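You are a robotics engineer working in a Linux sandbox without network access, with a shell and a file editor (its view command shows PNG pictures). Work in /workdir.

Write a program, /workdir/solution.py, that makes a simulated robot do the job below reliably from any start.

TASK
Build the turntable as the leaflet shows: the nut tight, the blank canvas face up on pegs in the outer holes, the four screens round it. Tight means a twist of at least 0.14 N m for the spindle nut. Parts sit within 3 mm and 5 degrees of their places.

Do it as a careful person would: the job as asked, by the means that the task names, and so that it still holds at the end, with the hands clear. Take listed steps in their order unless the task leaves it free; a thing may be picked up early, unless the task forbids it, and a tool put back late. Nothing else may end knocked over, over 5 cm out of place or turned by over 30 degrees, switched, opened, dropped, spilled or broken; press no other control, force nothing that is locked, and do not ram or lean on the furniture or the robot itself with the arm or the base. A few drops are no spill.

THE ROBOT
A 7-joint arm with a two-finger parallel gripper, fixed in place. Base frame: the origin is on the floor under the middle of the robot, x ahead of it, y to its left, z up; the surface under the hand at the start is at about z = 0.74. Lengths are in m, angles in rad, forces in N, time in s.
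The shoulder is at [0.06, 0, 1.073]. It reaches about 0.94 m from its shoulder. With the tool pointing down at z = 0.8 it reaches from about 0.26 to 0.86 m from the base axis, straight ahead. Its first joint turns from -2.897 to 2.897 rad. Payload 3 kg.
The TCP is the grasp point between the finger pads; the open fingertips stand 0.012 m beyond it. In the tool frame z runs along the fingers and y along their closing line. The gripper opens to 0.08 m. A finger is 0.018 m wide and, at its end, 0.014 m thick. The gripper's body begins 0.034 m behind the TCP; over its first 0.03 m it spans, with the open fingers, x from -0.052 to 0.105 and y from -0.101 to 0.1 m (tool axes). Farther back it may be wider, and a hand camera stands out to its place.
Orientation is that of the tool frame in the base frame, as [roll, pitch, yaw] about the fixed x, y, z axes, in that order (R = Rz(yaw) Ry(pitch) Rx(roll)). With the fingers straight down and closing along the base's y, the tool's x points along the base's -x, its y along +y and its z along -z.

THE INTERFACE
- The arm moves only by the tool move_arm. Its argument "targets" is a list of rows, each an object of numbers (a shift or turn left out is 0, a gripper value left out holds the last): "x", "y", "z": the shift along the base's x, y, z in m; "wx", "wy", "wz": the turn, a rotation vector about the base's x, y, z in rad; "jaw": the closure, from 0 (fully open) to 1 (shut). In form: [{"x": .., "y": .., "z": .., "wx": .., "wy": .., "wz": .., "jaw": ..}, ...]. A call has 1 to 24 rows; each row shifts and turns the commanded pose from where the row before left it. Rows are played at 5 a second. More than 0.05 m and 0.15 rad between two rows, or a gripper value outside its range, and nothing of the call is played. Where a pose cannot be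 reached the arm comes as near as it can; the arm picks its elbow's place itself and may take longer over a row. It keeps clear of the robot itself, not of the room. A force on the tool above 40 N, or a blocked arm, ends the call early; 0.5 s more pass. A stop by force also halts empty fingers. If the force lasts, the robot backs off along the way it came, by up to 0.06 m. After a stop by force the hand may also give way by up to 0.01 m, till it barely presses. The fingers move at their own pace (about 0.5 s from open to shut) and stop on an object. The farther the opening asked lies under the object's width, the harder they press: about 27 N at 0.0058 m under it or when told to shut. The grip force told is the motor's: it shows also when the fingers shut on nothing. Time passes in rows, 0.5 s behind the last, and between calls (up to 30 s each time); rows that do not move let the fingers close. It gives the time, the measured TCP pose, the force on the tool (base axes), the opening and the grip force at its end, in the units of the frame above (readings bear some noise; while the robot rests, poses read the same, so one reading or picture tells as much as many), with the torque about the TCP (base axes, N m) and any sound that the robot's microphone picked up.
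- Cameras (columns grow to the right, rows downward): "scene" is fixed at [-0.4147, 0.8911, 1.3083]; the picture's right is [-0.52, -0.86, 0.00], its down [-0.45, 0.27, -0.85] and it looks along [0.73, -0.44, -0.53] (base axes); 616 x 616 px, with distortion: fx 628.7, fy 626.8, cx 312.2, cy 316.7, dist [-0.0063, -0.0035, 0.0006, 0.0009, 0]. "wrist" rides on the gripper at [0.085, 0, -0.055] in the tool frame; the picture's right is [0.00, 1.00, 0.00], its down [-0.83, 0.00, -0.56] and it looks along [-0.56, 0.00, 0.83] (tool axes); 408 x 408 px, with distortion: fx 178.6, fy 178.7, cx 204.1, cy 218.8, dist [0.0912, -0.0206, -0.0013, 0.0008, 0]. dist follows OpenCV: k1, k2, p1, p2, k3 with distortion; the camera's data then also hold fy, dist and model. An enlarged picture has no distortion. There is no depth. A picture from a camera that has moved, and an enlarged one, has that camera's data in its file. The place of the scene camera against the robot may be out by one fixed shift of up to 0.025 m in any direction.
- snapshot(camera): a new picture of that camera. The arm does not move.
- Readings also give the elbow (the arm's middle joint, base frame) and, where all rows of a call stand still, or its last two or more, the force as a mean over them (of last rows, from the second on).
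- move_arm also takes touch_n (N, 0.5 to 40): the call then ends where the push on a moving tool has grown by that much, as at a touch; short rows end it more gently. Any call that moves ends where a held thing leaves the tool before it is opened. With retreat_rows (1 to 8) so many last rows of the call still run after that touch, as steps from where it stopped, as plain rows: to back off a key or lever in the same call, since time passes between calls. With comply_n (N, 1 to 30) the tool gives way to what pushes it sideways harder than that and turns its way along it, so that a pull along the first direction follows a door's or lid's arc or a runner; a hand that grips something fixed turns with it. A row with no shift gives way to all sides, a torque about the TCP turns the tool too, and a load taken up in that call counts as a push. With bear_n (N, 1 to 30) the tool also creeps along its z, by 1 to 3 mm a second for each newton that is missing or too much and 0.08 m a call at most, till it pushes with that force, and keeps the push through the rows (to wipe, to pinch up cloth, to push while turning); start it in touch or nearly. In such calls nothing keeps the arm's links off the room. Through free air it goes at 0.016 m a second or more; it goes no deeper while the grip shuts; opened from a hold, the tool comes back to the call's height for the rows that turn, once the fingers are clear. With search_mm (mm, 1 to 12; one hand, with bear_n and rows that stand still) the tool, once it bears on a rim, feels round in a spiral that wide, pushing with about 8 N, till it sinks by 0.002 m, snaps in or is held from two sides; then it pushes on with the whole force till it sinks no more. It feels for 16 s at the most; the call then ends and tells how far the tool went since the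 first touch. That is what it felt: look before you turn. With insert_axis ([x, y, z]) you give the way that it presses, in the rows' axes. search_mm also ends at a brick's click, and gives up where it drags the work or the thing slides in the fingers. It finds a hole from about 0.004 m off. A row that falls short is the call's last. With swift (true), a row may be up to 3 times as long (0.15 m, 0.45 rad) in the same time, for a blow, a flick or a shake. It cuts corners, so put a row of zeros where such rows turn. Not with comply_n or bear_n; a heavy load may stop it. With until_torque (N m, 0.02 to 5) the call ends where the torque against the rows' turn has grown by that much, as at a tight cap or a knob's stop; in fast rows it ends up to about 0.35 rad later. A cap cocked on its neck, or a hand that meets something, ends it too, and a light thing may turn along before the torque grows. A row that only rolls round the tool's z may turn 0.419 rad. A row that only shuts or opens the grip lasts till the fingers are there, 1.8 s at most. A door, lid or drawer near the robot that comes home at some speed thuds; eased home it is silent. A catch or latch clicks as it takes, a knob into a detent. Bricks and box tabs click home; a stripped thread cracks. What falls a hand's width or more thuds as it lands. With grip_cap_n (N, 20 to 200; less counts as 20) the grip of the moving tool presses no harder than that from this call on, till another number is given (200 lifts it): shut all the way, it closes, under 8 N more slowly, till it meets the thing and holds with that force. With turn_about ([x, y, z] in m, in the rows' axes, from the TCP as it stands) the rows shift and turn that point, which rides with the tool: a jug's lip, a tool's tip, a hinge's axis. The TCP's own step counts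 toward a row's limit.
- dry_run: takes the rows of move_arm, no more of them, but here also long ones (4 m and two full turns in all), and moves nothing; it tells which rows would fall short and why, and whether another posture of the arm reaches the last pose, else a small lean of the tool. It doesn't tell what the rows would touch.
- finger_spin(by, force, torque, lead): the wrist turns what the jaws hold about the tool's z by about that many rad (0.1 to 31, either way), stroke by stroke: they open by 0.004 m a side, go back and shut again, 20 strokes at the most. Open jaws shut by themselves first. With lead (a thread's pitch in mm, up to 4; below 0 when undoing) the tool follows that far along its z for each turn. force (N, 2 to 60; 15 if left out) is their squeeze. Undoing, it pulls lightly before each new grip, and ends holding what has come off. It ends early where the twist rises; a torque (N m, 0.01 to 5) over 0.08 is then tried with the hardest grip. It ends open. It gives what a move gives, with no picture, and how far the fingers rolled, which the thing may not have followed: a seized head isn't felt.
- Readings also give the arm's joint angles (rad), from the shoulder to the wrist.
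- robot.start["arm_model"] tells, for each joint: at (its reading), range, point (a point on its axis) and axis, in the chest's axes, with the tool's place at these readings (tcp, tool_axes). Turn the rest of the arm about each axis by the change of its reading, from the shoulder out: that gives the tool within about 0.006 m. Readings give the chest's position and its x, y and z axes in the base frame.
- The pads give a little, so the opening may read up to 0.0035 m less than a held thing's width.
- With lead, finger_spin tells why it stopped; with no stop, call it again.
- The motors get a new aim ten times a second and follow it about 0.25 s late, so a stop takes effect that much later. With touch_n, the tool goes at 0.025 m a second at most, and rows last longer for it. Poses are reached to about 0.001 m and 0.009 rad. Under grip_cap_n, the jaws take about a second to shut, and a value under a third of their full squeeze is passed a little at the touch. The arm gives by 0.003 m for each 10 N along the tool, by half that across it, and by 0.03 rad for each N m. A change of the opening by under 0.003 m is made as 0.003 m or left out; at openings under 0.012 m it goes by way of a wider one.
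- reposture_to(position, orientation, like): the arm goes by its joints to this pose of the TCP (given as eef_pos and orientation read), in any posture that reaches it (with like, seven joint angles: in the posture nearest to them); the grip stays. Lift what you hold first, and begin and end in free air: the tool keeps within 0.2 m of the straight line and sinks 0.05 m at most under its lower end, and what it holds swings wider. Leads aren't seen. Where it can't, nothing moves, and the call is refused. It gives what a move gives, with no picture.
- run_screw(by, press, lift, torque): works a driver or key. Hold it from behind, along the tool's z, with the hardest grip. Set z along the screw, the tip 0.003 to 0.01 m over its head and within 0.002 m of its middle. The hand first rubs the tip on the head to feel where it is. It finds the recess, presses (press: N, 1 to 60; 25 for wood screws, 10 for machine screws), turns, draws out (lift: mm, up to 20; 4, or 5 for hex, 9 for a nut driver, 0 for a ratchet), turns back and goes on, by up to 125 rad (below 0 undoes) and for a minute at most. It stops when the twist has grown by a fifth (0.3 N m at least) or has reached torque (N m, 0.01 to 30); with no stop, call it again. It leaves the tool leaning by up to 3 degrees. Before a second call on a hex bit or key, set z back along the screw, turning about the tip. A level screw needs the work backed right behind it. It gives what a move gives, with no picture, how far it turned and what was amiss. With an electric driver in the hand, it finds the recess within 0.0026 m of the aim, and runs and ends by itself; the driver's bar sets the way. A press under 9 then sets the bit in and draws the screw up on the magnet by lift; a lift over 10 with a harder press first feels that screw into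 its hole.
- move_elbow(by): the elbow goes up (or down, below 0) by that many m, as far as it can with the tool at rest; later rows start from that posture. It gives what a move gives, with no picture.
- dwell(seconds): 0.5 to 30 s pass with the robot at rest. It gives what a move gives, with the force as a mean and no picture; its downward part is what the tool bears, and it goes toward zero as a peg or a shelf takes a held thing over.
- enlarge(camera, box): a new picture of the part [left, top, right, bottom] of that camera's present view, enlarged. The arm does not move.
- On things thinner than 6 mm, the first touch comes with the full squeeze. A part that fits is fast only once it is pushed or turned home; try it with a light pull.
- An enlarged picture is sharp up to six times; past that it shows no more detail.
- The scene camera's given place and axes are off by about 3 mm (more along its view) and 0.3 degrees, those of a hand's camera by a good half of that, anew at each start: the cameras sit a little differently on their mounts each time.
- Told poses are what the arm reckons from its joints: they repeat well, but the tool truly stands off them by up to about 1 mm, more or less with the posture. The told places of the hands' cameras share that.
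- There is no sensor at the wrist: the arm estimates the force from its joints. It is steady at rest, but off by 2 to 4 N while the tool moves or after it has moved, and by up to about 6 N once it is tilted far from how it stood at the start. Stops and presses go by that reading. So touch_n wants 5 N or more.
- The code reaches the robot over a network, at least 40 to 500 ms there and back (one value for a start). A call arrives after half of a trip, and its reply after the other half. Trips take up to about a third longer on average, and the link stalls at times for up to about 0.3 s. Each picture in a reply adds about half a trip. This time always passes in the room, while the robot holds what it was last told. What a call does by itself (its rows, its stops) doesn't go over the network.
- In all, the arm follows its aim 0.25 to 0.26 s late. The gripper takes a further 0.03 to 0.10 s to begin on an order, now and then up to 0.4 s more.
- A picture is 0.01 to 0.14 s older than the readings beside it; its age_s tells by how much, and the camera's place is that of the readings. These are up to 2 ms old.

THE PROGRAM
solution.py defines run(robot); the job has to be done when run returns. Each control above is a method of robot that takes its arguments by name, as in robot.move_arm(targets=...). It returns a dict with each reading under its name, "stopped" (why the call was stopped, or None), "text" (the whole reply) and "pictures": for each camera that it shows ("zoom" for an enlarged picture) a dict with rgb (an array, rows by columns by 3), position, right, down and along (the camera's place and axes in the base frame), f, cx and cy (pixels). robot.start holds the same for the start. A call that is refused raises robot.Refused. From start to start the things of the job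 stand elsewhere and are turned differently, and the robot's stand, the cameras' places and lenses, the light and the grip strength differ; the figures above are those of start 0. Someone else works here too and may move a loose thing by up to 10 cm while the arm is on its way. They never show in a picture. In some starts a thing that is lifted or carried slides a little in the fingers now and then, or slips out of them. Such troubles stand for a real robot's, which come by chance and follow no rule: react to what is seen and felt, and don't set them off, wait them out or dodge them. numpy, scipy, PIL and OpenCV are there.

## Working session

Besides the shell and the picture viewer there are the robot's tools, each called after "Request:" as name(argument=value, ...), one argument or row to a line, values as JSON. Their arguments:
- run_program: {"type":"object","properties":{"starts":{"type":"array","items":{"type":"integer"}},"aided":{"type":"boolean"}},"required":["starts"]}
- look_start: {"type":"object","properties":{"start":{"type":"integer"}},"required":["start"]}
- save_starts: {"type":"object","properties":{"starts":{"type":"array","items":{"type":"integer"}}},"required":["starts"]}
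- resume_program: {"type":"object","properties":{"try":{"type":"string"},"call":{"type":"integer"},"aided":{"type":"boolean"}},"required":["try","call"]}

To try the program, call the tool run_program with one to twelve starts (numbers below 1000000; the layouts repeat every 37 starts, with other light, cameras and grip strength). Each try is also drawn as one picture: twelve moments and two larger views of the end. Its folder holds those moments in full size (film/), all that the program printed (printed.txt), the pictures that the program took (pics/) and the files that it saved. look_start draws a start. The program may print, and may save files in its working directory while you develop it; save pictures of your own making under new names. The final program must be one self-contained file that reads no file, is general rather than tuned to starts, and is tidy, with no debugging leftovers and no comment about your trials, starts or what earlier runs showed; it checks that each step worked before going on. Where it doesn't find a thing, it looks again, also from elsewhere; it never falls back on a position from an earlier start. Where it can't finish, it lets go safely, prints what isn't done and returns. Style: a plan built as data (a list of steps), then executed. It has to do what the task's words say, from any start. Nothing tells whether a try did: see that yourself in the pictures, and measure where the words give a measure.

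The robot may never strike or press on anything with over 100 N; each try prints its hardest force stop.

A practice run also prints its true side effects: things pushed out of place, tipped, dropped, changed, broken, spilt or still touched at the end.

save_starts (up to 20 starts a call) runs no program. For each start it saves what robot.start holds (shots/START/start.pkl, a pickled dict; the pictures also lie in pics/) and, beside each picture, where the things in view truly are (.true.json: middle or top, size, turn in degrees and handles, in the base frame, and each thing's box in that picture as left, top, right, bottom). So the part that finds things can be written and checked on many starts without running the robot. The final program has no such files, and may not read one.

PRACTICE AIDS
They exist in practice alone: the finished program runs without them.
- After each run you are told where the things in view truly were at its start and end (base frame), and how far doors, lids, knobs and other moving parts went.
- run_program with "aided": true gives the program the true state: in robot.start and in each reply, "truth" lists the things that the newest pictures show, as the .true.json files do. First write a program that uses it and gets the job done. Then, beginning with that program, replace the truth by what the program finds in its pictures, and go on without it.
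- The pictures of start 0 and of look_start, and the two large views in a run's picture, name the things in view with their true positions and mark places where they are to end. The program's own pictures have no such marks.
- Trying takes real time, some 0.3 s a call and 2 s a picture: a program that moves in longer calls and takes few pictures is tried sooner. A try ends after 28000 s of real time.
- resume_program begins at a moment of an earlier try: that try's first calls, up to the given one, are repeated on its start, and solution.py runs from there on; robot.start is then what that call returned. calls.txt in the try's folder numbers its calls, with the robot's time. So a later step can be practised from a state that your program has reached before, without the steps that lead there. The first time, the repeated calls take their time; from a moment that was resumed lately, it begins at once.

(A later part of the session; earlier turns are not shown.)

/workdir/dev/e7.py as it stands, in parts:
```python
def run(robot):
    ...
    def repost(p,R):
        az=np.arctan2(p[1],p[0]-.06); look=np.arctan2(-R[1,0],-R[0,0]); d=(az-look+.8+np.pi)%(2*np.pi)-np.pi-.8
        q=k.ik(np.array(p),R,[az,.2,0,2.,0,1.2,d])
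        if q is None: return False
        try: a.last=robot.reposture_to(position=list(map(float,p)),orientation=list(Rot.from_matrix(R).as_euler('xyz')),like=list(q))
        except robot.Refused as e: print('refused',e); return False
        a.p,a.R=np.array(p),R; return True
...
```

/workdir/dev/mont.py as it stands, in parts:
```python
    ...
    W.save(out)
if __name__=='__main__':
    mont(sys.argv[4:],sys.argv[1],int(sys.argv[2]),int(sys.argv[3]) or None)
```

View /workdir/dev/m.png

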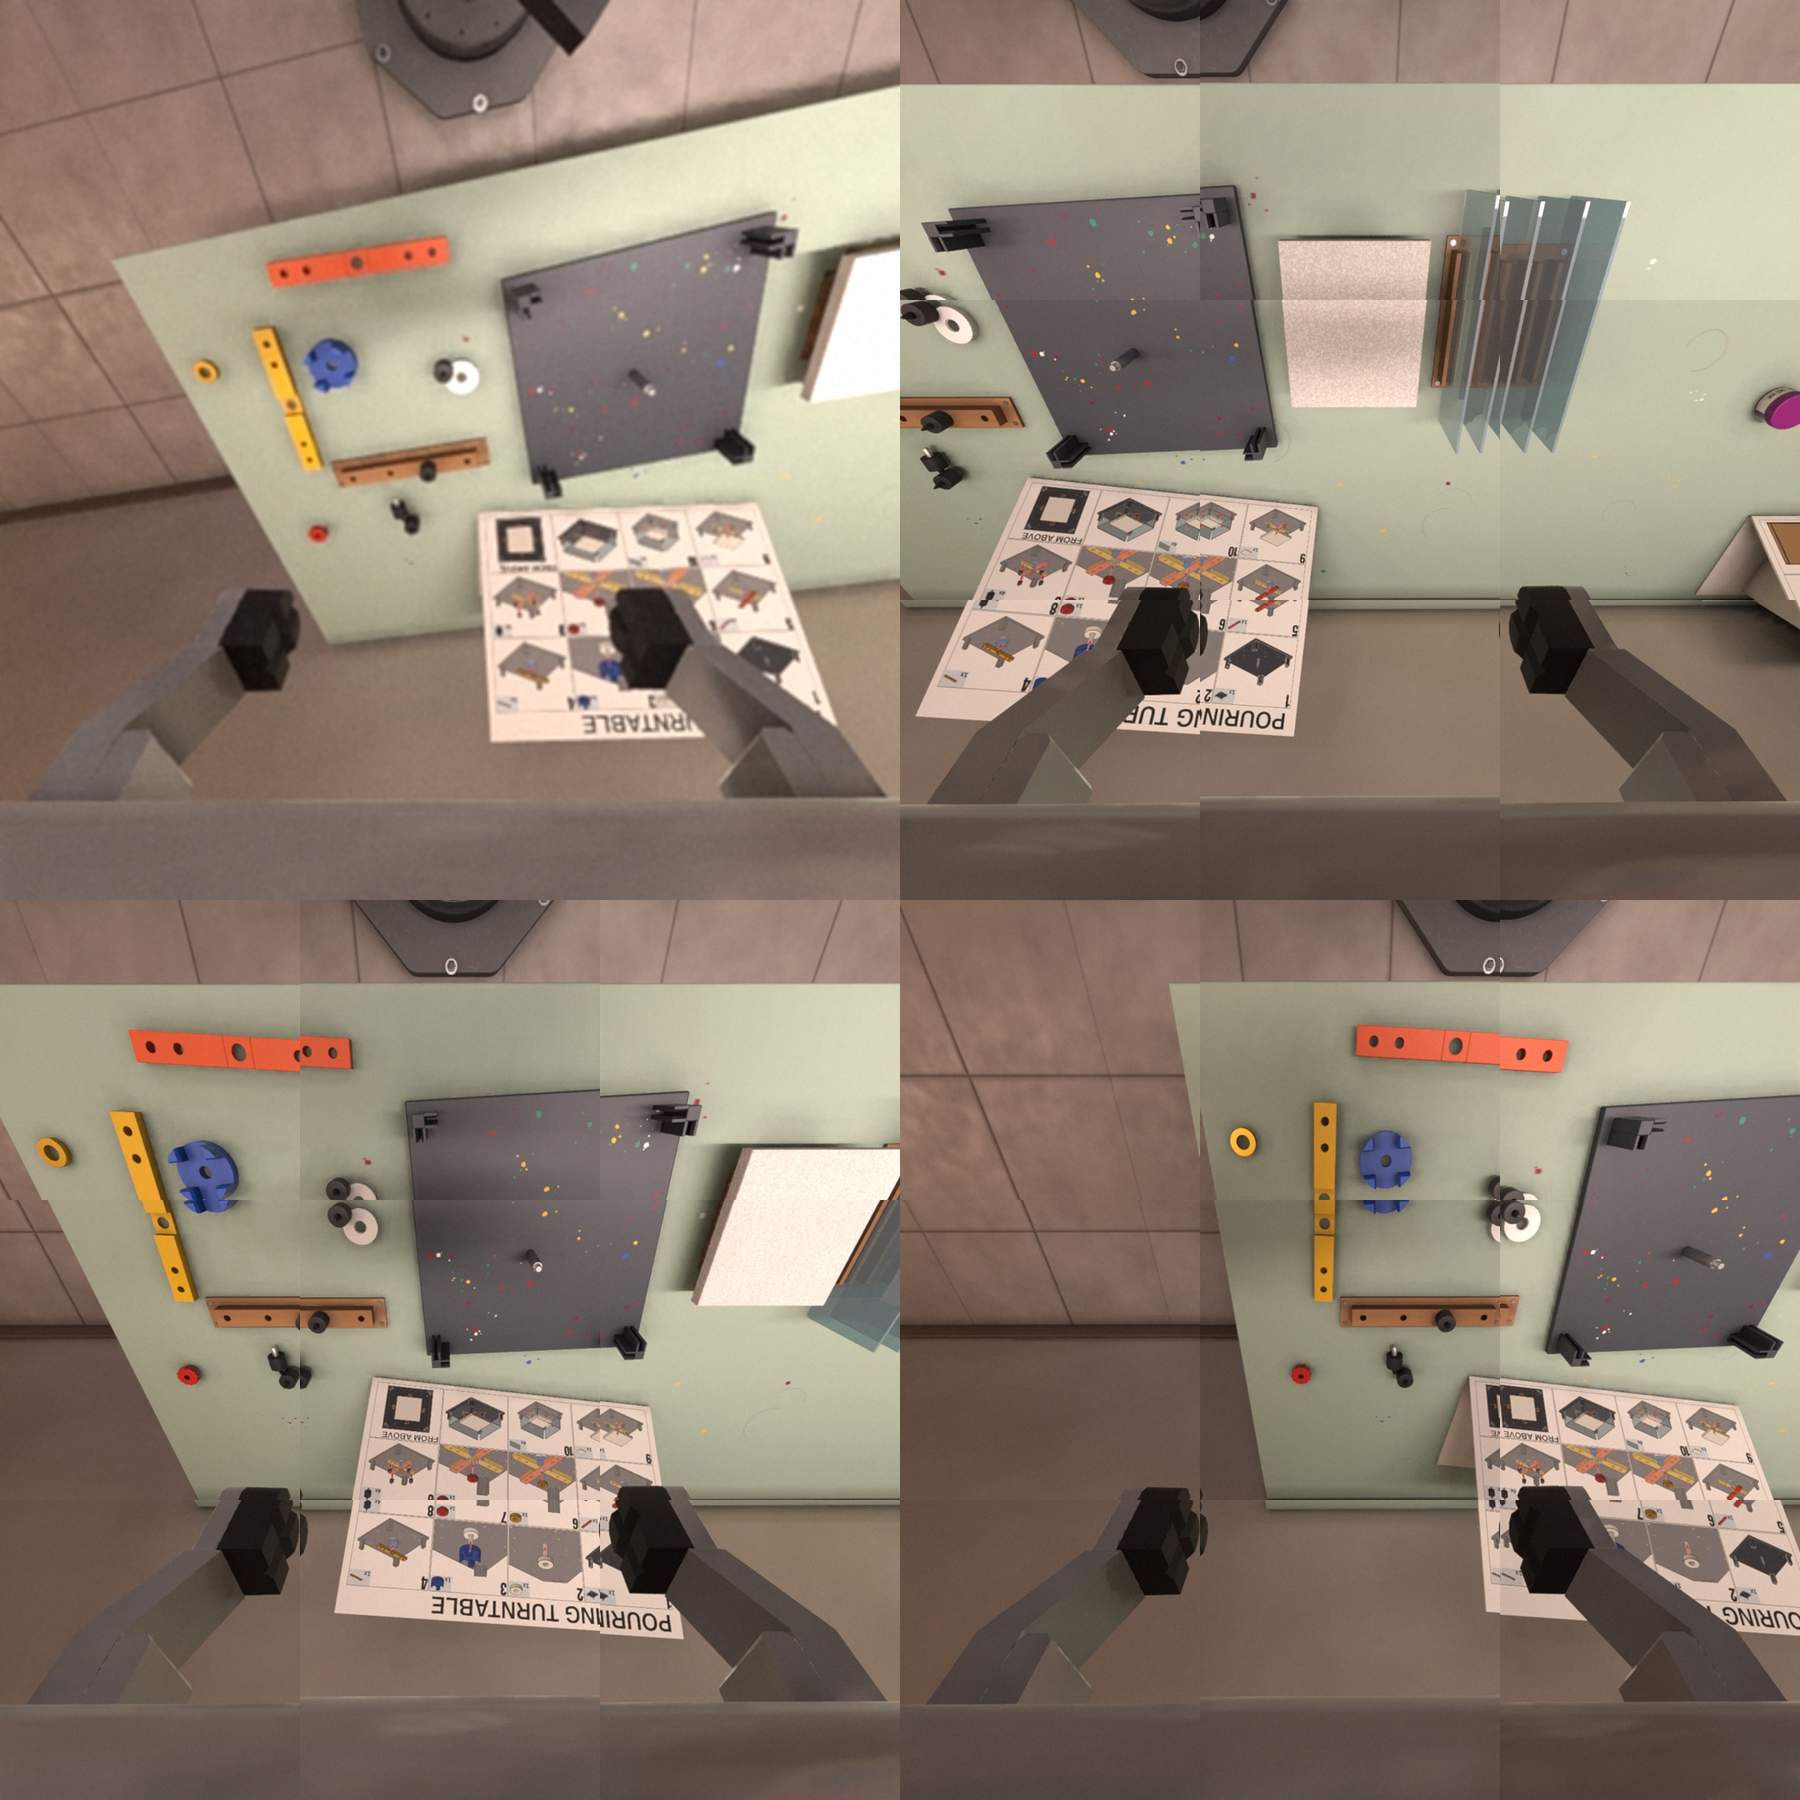

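```bash
cd /workdir; cat > dev/show.py <<'E'
import pickle,sys,numpy as np
from PIL import Image
def sheet(ims,cols,out='dev/m.png',size=None):
    ims=[Image.fromarray(np.uint8(i)) for i in ims]
    if size: ims=[i.resize((size,size*i.size[1]//i.size[0]),Image.LANCZOS) for i in ims]
    w=max(i.size[0] for i in ims);h=max(i.size[1] for i in ims)
    W=Image.new('RGB',(w*min(cols,len(ims)),h*((len(ims)+cols-1)//cols)))
    for k,i in enumerate(ims): W.paste(i,((k%cols)*w,(k//cols)*h))
    W.save(out)
E
python3 - <<'E'
import sys; sys.path.insert(0,'dev')
from show import *
L=pickle.load(open('runs/014_start3/log.pkl','rb'))['log']
S=[e for e in L if e['tag'].startswith(('close','fingers'))]+[e for e in L if e['tag'].startswith('calspindle')][:2]
print([(e['tag'],e['w']) for e in S]); sheet([e['pic']['rgb'] for e in S],5,size=380)
E
```

```text
[('fingers', 0.08), ('fingers', 0.04), ('fingers', 0.012), ('close slide ring', 0.0602), ('close hub', 0.0602), ('close yellow arm', 0.0602), ('close orange arm', 0.0602), ('close brass collar', 0.0602), ('close canvas peg', 0.0602), ('close canvas peg', 0.0602), ('close canvas peg', 0.0602), ('close canvas peg', 0.0602), ('close blank canvas', 0.0602), ('close splash screen', 0.0602), ('close splash screen', 0.0602), ('close splash screen', 0.0602), ('close splash screen', 0.0602), ('close spindle nut', 0.0602), ('calspindle0', 0.08), ('calspindle1', 0.08)]
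```

View /workdir/dev/m.png

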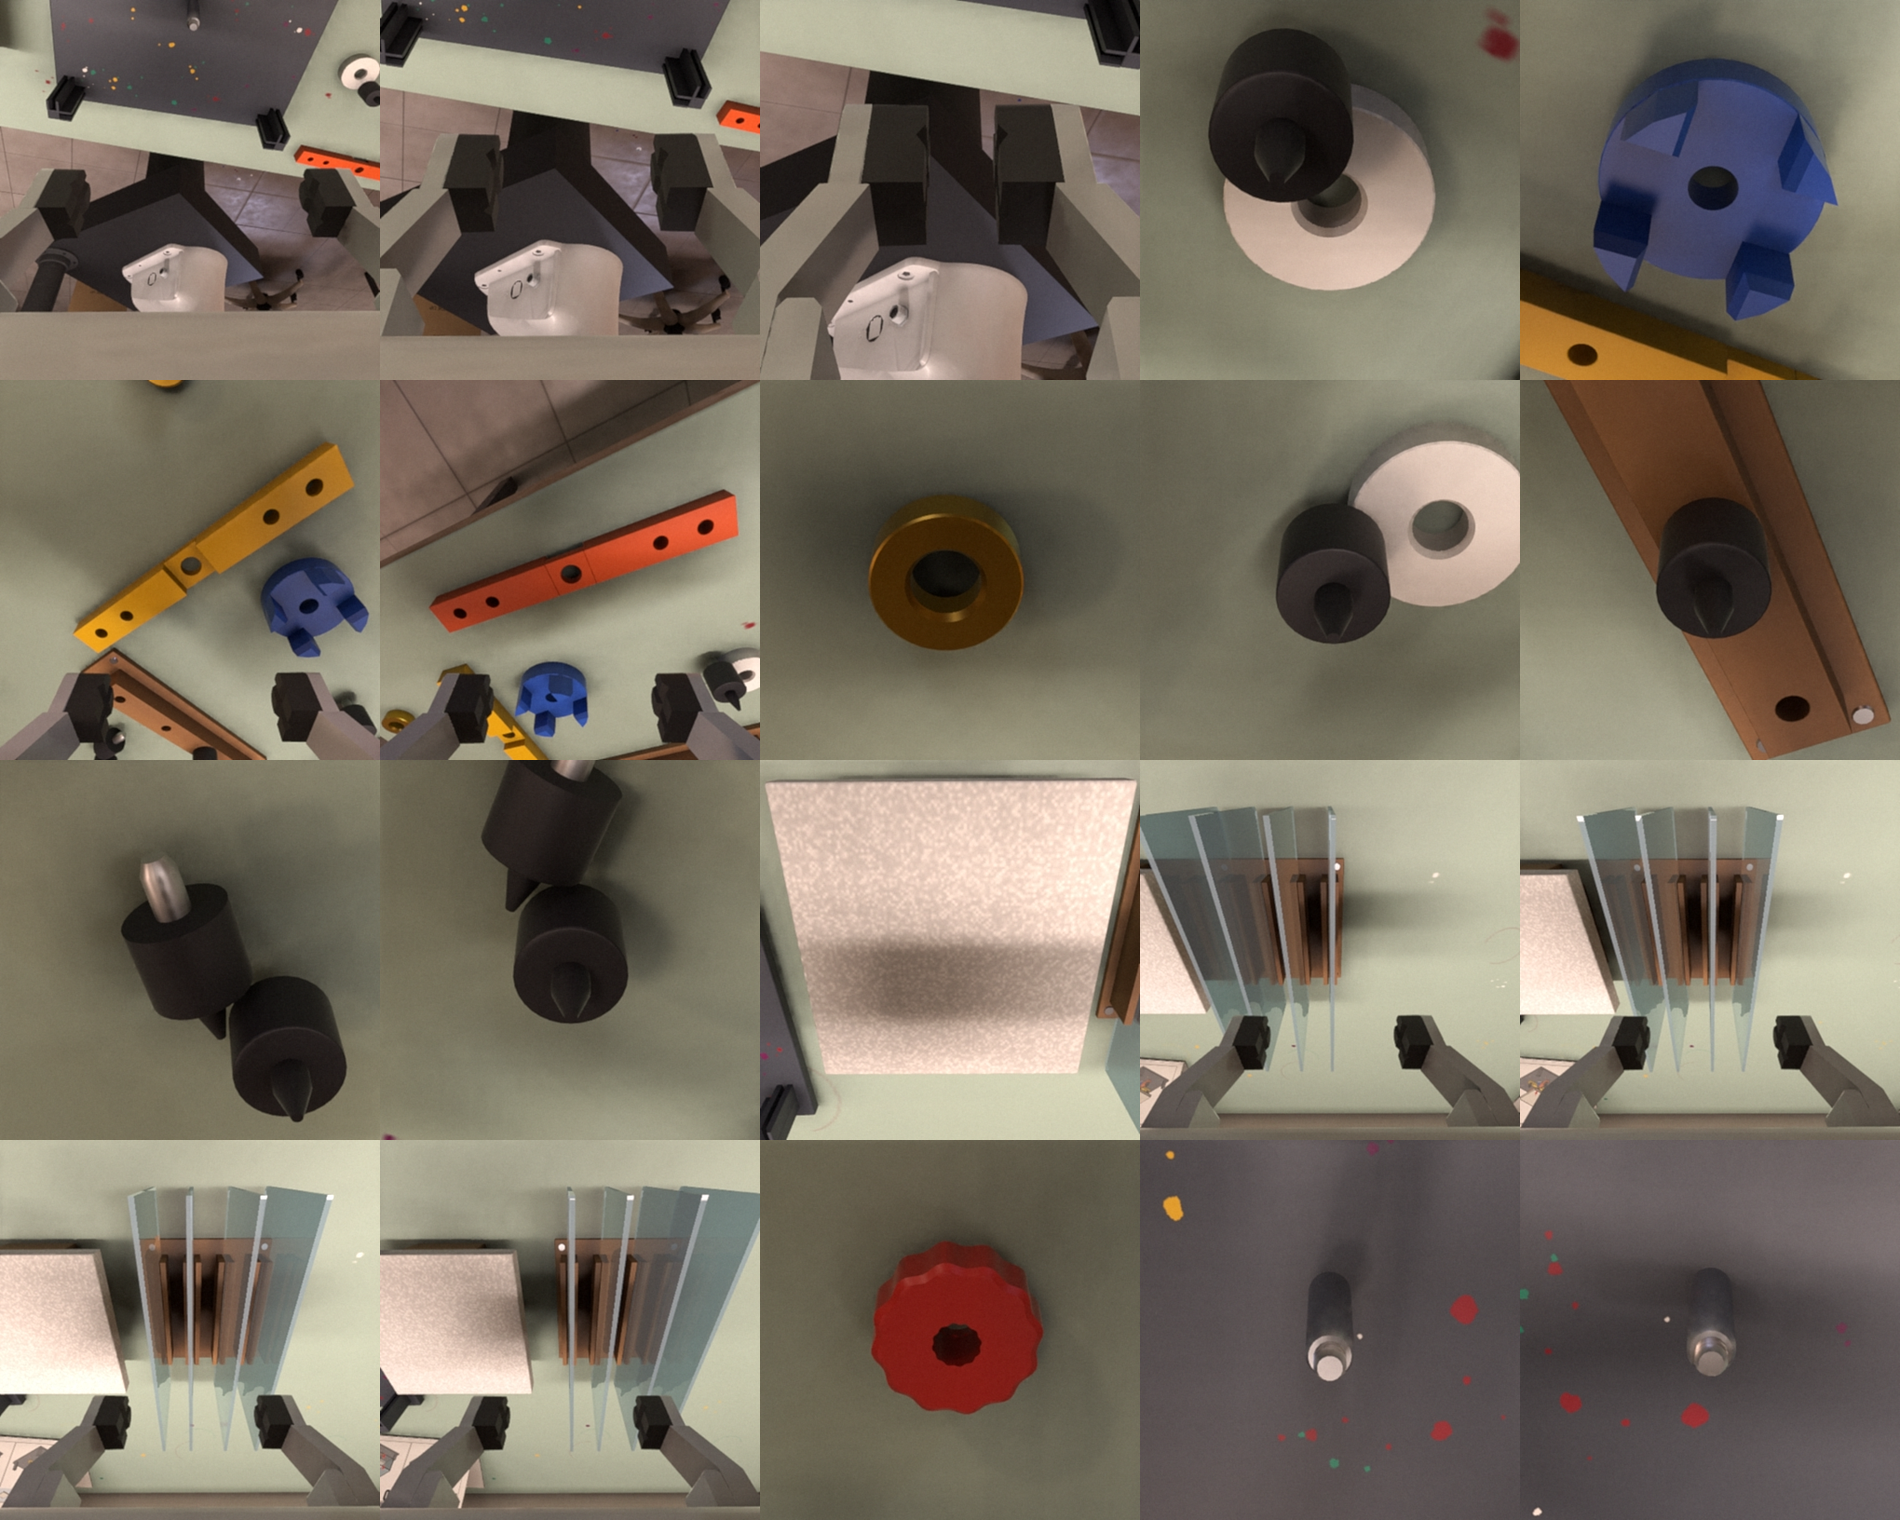

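```bash
mkdir -p /workdir/src && cd /workdir && cat > src/a_head.py <<'E'
"""Builds the pouring turntable from its loose parts, guided by the wrist camera."""
import itertools
from dataclasses import dataclass, field

import cv2
import numpy as np
from scipy.spatial import ConvexHull, cKDTree
from scipy.spatial.transform import Rotation

MM = 0.001
DEG = np.pi / 180
TABLE = 0.74
UP = np.array([0.0, 0.0, 1.0])


class Trouble(Exception):
    """A step did not have the effect that it should have."""


# ---------------------------------------------------------------- poses (4 x 4 matrices)

def shift(x=0.0, y=0.0, z=0.0):
    T = np.eye(4)
    T[:3, 3] = x, y, z
    return T


def turn(x=0.0, y=0.0, z=0.0):
    T = np.eye(4)
    T[:3, :3] = cv2.Rodrigues(np.array([x, y, z], float))[0]
    return T


def twist(six):
    return shift(*six[:3]) @ turn(*six[3:])


def untwist(T):
    return np.r_[T[:3, 3], Rotation.from_matrix(T[:3, :3]).as_rotvec()]


def inv(T):
    out = np.eye(4)
    out[:3, :3] = T[:3, :3].T
    out[:3, 3] = -T[:3, :3].T @ T[:3, 3]
    return out


def carry(T, points):
    return np.asarray(points) @ T[:3, :3].T + T[:3, 3]


def at(T):
    return T[:3, 3].copy()


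def moved_to(T, point):
    out = T.copy()
    out[:3, 3] = point
    return out


def yaw_of(T):
    return np.arctan2(T[1, 0], T[0, 0])


def flat(x, y, z, yaw=0.0):
    return shift(x, y, z) @ turn(z=yaw)


def wrap(angle, period=2 * np.pi):
    return (angle + period / 2) % period - period / 2


def unit(v):
    return v / np.maximum(np.linalg.norm(v, axis=-1, keepdims=True), 1e-12)


def grid(*axes):
    return np.stack(np.meshgrid(*axes, indexing="ij"), -1).reshape(-1, len(axes))


def pointing_down(point, heading, lean=0.0):
    """The tool with its camera looking along heading; lean swings the fingers that way."""
    return flat(*point, heading) @ turn(y=np.pi - lean)
E
cat > src/b_shapes.py <<'E'


# ---------------------------------------------------------------- shapes (sizes in mm)

def box(x, y, z):
    return grid(x, y, z) * MM


def lathe(*profile, centre=(0, 0), sides=36):
    """A convex solid of revolution from (radius, height) pairs."""
    a = np.arange(sides) * 2 * np.pi / sides
    return np.array([(centre[0] + r * c, centre[1] + r * s, z)
                     for r, z in profile for c, s in zip(np.cos(a), np.sin(a))]) * MM


def rim(radius, z, centre=(0, 0)):
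    """The mouth of a hole, as a disc without thickness."""
    return lathe((radius, z - 0.01), (radius, z + 0.01), centre=centre)


def all_round(*solids):
    return [carry(turn(z=k * np.pi / 2), s) for k in range(4) for s in solids]


class Shape:
    """A union of convex solids, with points along its edges and over its skin."""

    def __init__(self, *solids, marks=(), pitch=3 * MM):
        self.planes, self.balls, edges, skin = [], [], [], []
        for n, corners in enumerate([*solids, *marks]):
            hull = ConvexHull(corners)
            edges += self._edges(hull, pitch / 3)
            if n < len(solids):
                self.planes.append(np.unique(hull.equations.round(6), axis=0))
                middle = (corners.min(0) + corners.max(0)) / 2
                self.balls.append((middle, np.linalg.norm(corners - middle, axis=1).max()))
                skin += [self._fill(*corners[face], pitch) for face in hull.simplices]
        self.corners = np.concatenate(solids)
        self.points, self.runs, self.faces_a, self.faces_b = np.concatenate(edges, 1)
        self.sharp = (self.faces_a * self.faces_b).sum(1) < np.cos(25 * DEG)
        skin = np.concatenate(skin)
        self.skin = skin[np.unique(np.round(skin / pitch * 1.5), axis=0, return_index=True)[1]]

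    @staticmethod
    def _edges(hull, pitch):
        found, normals = [], hull.equations[:, :3]
        for face, (corners, others) in enumerate(zip(hull.simplices, hull.neighbors)):
            for k, other in enumerate(others):
                if other > face and normals[face] @ normals[other] < 0.9999:
                    a, b = hull.points[np.delete(corners, k)]
                    count = int(np.ceil(np.linalg.norm(b - a) / pitch - 0.05))
                    points = a + np.outer((np.arange(count) + 0.5) / max(count, 1), b - a)
                    found.append(np.stack(np.broadcast_arrays(points, unit(b - a), normals[face], normals[other])))
        return found

    @staticmethod
    def _fill(a, b, c, pitch):
        steps = [np.linspace(0, 1, 2 + int(np.linalg.norm(end - a) / pitch)) for end in (b, c)]
        s = grid(*steps)
        return a + s[s.sum(1) < 1.001] @ [b - a, c - a]

    def hides(self, points, eye, shrink=0.2 * MM):
        """Which of the points lie behind or inside the shape, seen from eye (shape's frame)."""
        hidden = np.zeros(len(points), bool)
        rays = eye - points
        for planes, (middle, radius) in zip(self.planes, self.balls):
            near = np.flatnonzero(~hidden & (np.linalg.norm(np.cross(unit(rays), middle - points), axis=1) < radius))
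            height = points[near] @ planes[:, :3].T + planes[:, 3] + shrink
            rate = rays[near] @ planes[:, :3].T + 1e-12
            reach = -height / rate
            enter = np.where(rate < 0, reach, 0).max(1, initial=0)
            leave = np.where(rate > 0, reach, 1).min(1, initial=1)
            hidden[near] = enter < leave
        return hidden


def finger(side, opening):
    """The pad and the two lengths of one finger, in the tool's frame."""
    y = opening / 2 / MM
    pad = box((-9, 9), (y, y + 14), (-10, 12))
    shank = np.r_[box((-9, 9), (y + 8, y + 15), (-9,)), box((-10, 10), (y + 14, y + 27), (-30,))]
    root = box((-11, 11), (y + 2, y + 28), (-36, -26))
    return [solid * (1, side, 1) for solid in (pad, shank, root)]


FINGERS = {side: Shape(*finger(side, 0)) for side in (-1, 1)}
PALM = Shape(box((-32, 32), (-102, 102), (-125, -34)), pitch=20 * MM)

POST = (box((117, 128), (117, 128), (14, 72)),
        *[box(*sides[::order], (14, 72)) for order in (1, -1)
          for sides in (((105, 117), (117, 120.5)), ((105, 117), (124.1, 128)))])
PLATE = box((-140, 140), (-140, 140), (0, 14))
SPINDLE = (lathe((6, 14), (6, 63), (5, 64)), lathe((4, 64), (4, 73), (3, 74)))
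BASE = Shape(PLATE, *SPINDLE, *all_round(*POST))
RING = Shape(lathe((21, 0), (21, 12)), marks=[rim(7.7, 12)])
LUG = np.array([(12, 12, 14), (26, 12, 14), (12, 26, 14), (20.5, 20.5, 14), (12, 12, 29), (26, 12, 29), (12, 26, 29),
                (14, 14, 32), (25, 14, 32), (14, 25, 32), (20.5, 20.5, 32)]) * MM
HUB = Shape(lathe((29, 0), (29, 14)), *all_round(LUG), marks=[rim(6.4, 14)])
PEG_HOLES = [rim(4.5, 14, (x, 0)) for x in (-80, -55, 55, 80)]
YELLOW = Shape(box((-97, -12), (-12, 12), (0, 14)), box((12, 97), (-12, 12), (0, 14)), box((-13, 13), (-12, 12), (0, 7)),
               marks=[*PEG_HOLES, rim(6.7, 7)])
ORANGE = Shape(box((-97, 97), (-12, 12), (0, 14)), marks=[*PEG_HOLES, rim(6.7, 14)])
COLLAR = Shape(lathe((14, 0), (14, 9)), marks=[rim(7.7, 9)])
NUT = Shape(lathe((14.5, 0), (14.5, 15)), marks=[rim(4.2, 15)])
PEG = Shape(lathe((12, -10), (12, 10)), lathe((2.5, -23), (4, -19), (4, -10)), lathe((4, 10), (4, 14), (1.3, 24)))
CANVAS = Shape(box((-75, 75), (-75, 75), (0, 17)), pitch=5 * MM)
SCREEN = Shape(box((-116, 116), (-1.5, 1.5), (0, 105)), pitch=5 * MM)
E
cat > src/c_pictures.py <<'E'


# ---------------------------------------------------------------- pictures and fits

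@dataclass
class Thing:
    name: str
    shape: Shape
    pose: np.ndarray


class Picture:
    """An undistorted wrist picture with the tool's pose and the camera's mounting error."""

    def __init__(self, data, tool, opening, error):
        self.rgb = np.float32(data["rgb"])
        self.f, self.centre = data["f"], np.array([data["cx"], data["cy"]]) - PIXEL
        told = np.eye(4)
        told[:3] = np.transpose([data["right"], data["down"], data["along"], data["position"]])
        self.tool, self.opening, self.mount = tool, opening, inv(tool) @ told
        self.correct(error)
        self._tensors = {}

    def correct(self, error):
        self.camera = self.tool @ error @ self.mount
        self.eye = at(self.camera)

    def hand(self):
        fingers = [Thing("finger", shape, self.tool @ shift(y=side * self.opening / 2)) for side, shape in FINGERS.items()]
        return [Thing("palm", PALM, self.tool), *fingers]

    def project(self, points):
        local = (points - self.eye) @ self.camera[:3, :3]
        return self.centre + self.f * local[..., :2] / np.maximum(local[..., 2:], 1e-4)

    def on_level(self, pixels, z):
        rays = np.c_[(pixels - self.centre) / self.f, np.ones(len(pixels))] @ self.camera[:3, :3].T
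        return self.eye + rays * ((z - self.eye[2]) / np.minimum(rays[:, 2:], -1e-3))

    def holds(self, pixels, margin=2):
        return ((pixels >= margin) & (pixels <= len(self.rgb) - 1 - margin)).all(-1)

    def sees(self, points, things=()):
        seen = self.holds(self.project(points))
        for thing in [*self.hand(), *things]:
            back, left = inv(thing.pose), np.flatnonzero(seen)
            seen[left] = ~thing.shape.hides(carry(back, points[left]), carry(back, self.eye))
        return seen

    def motion(self, points, frame):
        """Pixels moved by the points for a small shift and turn along the axes of frame."""
        axes = frame[:3, :3].T
        ways = np.concatenate([np.broadcast_to(axes, (len(points), 3, 3)),
                               np.cross(axes, (points - at(frame))[:, None])], 1)
        return (self.project(points[:, None] + 1e-5 * ways) - self.project(points)[:, None]) / 1e-5

    def tensor(self, blur):
        """Edge strength by direction (cosine and sine of twice its angle), 1 for a clear edge."""
        if blur not in self._tensors:
            smooth = cv2.GaussianBlur(self.rgb, (0, 0), 1.0)
            gx, gy = (cv2.Sobel(smooth, -1, *d, scale=1 / 8) for d in ((1, 0), (0, 1)))
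            parts = np.dstack([(gx * gx - gy * gy).sum(2), 2 * (gx * gy).sum(2), (gx * gx + gy * gy).sum(2)])
            floor = 8 * np.percentile(parts[..., 2], 40) + 1.0
            local = cv2.GaussianBlur(parts[..., 2], (0, 0), 1.5)
            strength = parts[..., :2] / (0.6 * parts[..., 2] + 0.4 * local + floor)[..., None]
            self._tensors[blur] = cv2.GaussianBlur(strength, (0, 0), blur) * max(1, blur / 1.6)
        return self._tensors[blur]


def sample(image, pixels):
    pixels = np.float32(pixels)
    return cv2.remap(image, pixels[..., 0], pixels[..., 1], cv2.INTER_LINEAR, borderMode=cv2.BORDER_REPLICATE)


def outline(thing, picture, others=(), spacing=4):
    """The visible edge points of a thing, and the edges' normals in the picture."""
    shape = thing.shape
    to_eye = carry(inv(thing.pose), picture.eye) - shape.points
    front_a, front_b = (to_eye * shape.faces_a).sum(1) > 0, (to_eye * shape.faces_b).sum(1) > 0
    index = np.flatnonzero((front_a != front_b) | (front_a & shape.sharp))
    points = carry(thing.pose, shape.points[index])
    pixels = picture.project(points)
    along = unit(picture.project(carry(thing.pose, shape.points[index] + 1e-4 * shape.runs[index])) - pixels)
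    keep = np.flatnonzero(picture.holds(pixels))
    keep = keep[picture.sees(points[keep], [thing, *others])]
    cells = np.c_[pixels[keep] // spacing, np.abs(along[keep, 0]) > 0.7]
    keep = keep[np.unique(cells, axis=0, return_index=True)[1]]
    return points[keep], along[keep, ::-1] * (1, -1)


def edge_offsets(picture, points, normals, reach):
    """How far along its normal the nearest clear edge lies from each point, and its weight."""
    steps = np.arange(-reach - 2, reach + 2.1, 0.5)
    lines = picture.project(points)[:, None] + steps[:, None] * normals[:, None]
    aside = (normals[:, ::-1] * (1, -1))[:, None]
    profile = sum(sample(picture.rgb, lines + k * aside) for k in (-1.5, -0.5, 0.5, 1.5)) / 4
    profile = cv2.GaussianBlur(profile, (9, 1), 1.4)
    slope = np.linalg.norm(profile[:, 2:] - profile[:, :-2], axis=2)
    steps, before, middle, after = steps[2:-2], slope[:, :-2], slope[:, 1:-1], slope[:, 2:]
    clear = middle ** 2 / (middle ** 2 + (2.5 * np.percentile(slope, 30) + 1) ** 2)
    merit = (middle >= before) * (middle > after) * clear * middle ** 0.5 * np.exp(-(steps / reach) ** 2)
    best = np.arange(len(points)), merit.argmax(1)
    bend = np.minimum(before[best] - 2 * middle[best] + after[best], -1e-6)
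    offsets = steps[best[1]] + 0.25 * np.clip((before[best] - after[best]) / bend, -2, 2)
    return offsets, clear[best] ** 2 * (merit[best] > 0)


def scan(thing, pictures, moves, frame, others=(), blur=2.0):
    """The share of the outline that lies on edges, for each small move (six numbers in frame)."""
    total, count = np.zeros(len(moves)), 0
    for picture in pictures:
        points, normals = outline(thing, picture, others, spacing=4 + 2 * blur)
        if len(points):
            pixels = picture.project(points) + np.tensordot(moves, picture.motion(points, frame), (1, 1))
            doubled = np.c_[normals[:, 0] ** 2 - normals[:, 1] ** 2, 2 * normals[:, 0] * normals[:, 1]]
            total += ((sample(picture.tensor(blur), pixels) * doubled).sum(2) * picture.holds(pixels, 0)).sum(1)
            count += len(points)
    return total / max(count, 1)


def solve(rows, offsets, weights, spread, strayed, tolerance):
    """A robust least-squares step, held back by the expected spread of each unknown."""
    step = np.zeros(len(spread))
    for scale in (2.0, 1.4, 1.0, 1.0):
        agree = weights / (1 + ((offsets - rows @ step) / (scale * tolerance)) ** 2) ** 2
        scaled = rows * spread
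        normal = scaled.T @ (scaled * agree[:, None]) / 4 + np.eye(len(spread))
        step = spread * np.linalg.solve(normal, scaled.T @ (agree * offsets) / 4 - strayed / spread)
    return step


def fit(thing, pictures, spread, others=(), axes=None, reaches=(6, 4, 3, 2, 2)):
    """Moves the thing onto its edges in the pictures; returns the share of them that agree.

    spread tells how far it may be off along and about the axes (those of the base by default).
    """
    spread, strayed, share = np.maximum(spread, 1e-7), np.zeros(6), 0.0
    for reach in reaches:
        frame = moved_to(np.eye(4) if axes is None else axes, at(thing.pose))
        found = []
        for picture in pictures:
            points, normals = outline(thing, picture, others)
            if len(points):
                rows = (picture.motion(points, frame) * normals[:, None]).sum(2)
                found.append((rows, *edge_offsets(picture, points, normals, reach)))
        if not found:
            return 0.0
        rows, offsets, weights = map(np.concatenate, zip(*found))
        step = solve(rows, offsets, weights, spread, strayed, reach / 2)
        strayed += step
        thing.pose = frame @ twist(step) @ inv(frame) @ thing.pose
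        share = np.mean(weights * (np.abs(offsets - rows @ step) < 1.5))
    return share
E
cat > dev/V.py <<'E'
import glob,pickle,sys,time,os
sys.path.insert(0,'/workdir/dev')
from show import sheet
PIXEL=float(os.environ.get('PIX',0.5))
for f in sorted(glob.glob('/workdir/src/[a-y]_*.py')): exec(compile(open(f).read(),f,'exec'))
np.set_printoptions(precision=4,suppress=True,linewidth=170)
def toolpose(p,o):
    T=np.eye(4); T[:3,:3]=Rotation.from_euler('xyz',o).as_matrix(); T[:3,3]=p; return T
def load(run):
    D=pickle.load(open(f'/workdir/runs/{run}/log.pkl','rb')); P=[]
    for e in D['log']:
        p=Picture(e['pic'],toolpose(e['p'],e['o']),e['w'],np.eye(4)); p.tag=e['tag']; P.append(p)
    return P,D['things']
def draw(pic,things,others=(),k=2,gain=1,crop=None):
    im=cv2.resize(np.uint8(np.clip(255*(pic.rgb/255)**(1/gain),0,255)),None,fx=k,fy=k,interpolation=cv2.INTER_CUBIC)
    for t in things:
        pts,n=outline(t,pic,others,spacing=5)
        for u in (pic.project(pts)+.5)*k-.5: cv2.circle(im,tuple(np.int32(u*16)),14,(0,255,255),-1,cv2.LINE_AA,4)
    return im
def true_thing(t):
    n=t['name']; c=t['centre']; y=t['yaw']*DEG
    S={'turntable base':BASE,'slide ring':RING,'hub':HUB,'yellow arm':YELLOW,'orange arm':ORANGE,'brass collar':COLLAR,'spindle nut':NUT,'canvas peg':PEG,'blank canvas':CANVAS,'splash screen':SCREEN}[n]
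    if n=='canvas peg': return Thing(n,S,flat(*c,y)@(turn(y=np.pi/2) if t['tilt']>45 else np.eye(4)))
    return Thing(n,S,flat(c[0],c[1],t['foot_top_z'][0],y))
E
cat > dev/t1.py <<'E'
import time;t=time.time()
exec(open('/workdir/dev/V.py').read()); print(time.time()-t,len(BASE.points),len(BASE.skin))
def calib(base,pics,verbose=True):
    E=np.eye(4); spread=np.r_[[.005]*2,.002,[.01]*3,[.002]*3,[.003]*3]; st=np.zeros(12)
    for reach in (8,6,4,3,2,2,2):
        R=[];fr=shift(*at(base.pose))
        for p in pics:
            pts,n=outline(base,p)
            if len(pts): R.append((np.c_[(p.motion(pts,fr)*n[:,None]).sum(2),-(p.motion(pts,p.tool@shift(.085,0,-.055))*n[:,None]).sum(2)],*edge_offsets(p,pts,n,reach)))
        rows,o,w=map(np.concatenate,zip(*R)); s=solve(rows,o,w,spread,st,reach/2); st+=s
        base.pose=fr@twist(s[:6])@inv(fr)@base.pose; E=shift(.085,0,-.055)@twist(s[6:])@shift(-.085,0,.055)@E
        for p in pics: p.correct(E)
    r=o-rows@s
    if verbose: print(st*1e3,len(o),np.sqrt(np.average(r**2,weights=w*(abs(r)<1.5))),np.mean(w*(abs(r)<1.5)))
    return E
if __name__=='__main__':
  for s in (0,3,5,20):
    P,T=load(f'014_start{s}'); b=true_thing(T[0]); b.shape=Shape(PLATE); full=true_thing(T[0])
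    pics=[p for p in P if p.tag.startswith('cal') and 'sp' not in p.tag]
    t=time.time(); E=calib(full,pics); print(time.time()-t)
    if s==3: sheet([draw(p,[full],gain=1.6) for p in pics[:2]]+[draw(p,[full],gain=1.6) for p in P if p.tag=='calspindle0' and not p.correct(E)]+[draw(p,p.hand()[1:],gain=1.6) for p in P if p.tag=='fingers' and not p.correct(E)][2:],2)
E
python3 dev/t1.py
```

```text
0.5403285026550293 10760 33283
[ 0.7971 -0.6241 -0.9104 -0.4369 -1.1222 -0.9766 -1.7901  0.0298 -0.9495  5.0169  2.16   -0.1186] 4887 0.5700567412334074 0.55699325
0.7255444526672363
[ 0.857  -0.9591 -2.913  -1.7615 -1.4726 -1.7959  1.1238 -0.5545 -2.952   0.0463  3.3685 -0.148 ] 4954 0.5520542881719127 0.52508676
0.7404334545135498
[-0.4414  0.7281 -0.2982  0.1181  0.6009  0.6411  0.5452 -0.3306 -0.4033  2.1782  1.4533  0.119 ] 5019 0.5729382488313268 0.53132623
0.7540924549102783
[ 0.1914 -0.6369 -0.5231 -1.6474  1.0549 -4.5141 -0.841   0.1275 -0.5514  2.9903  3.3545 -0.3798] 4529 0.5962861358844964 0.59547675
0.6979169845581055
```

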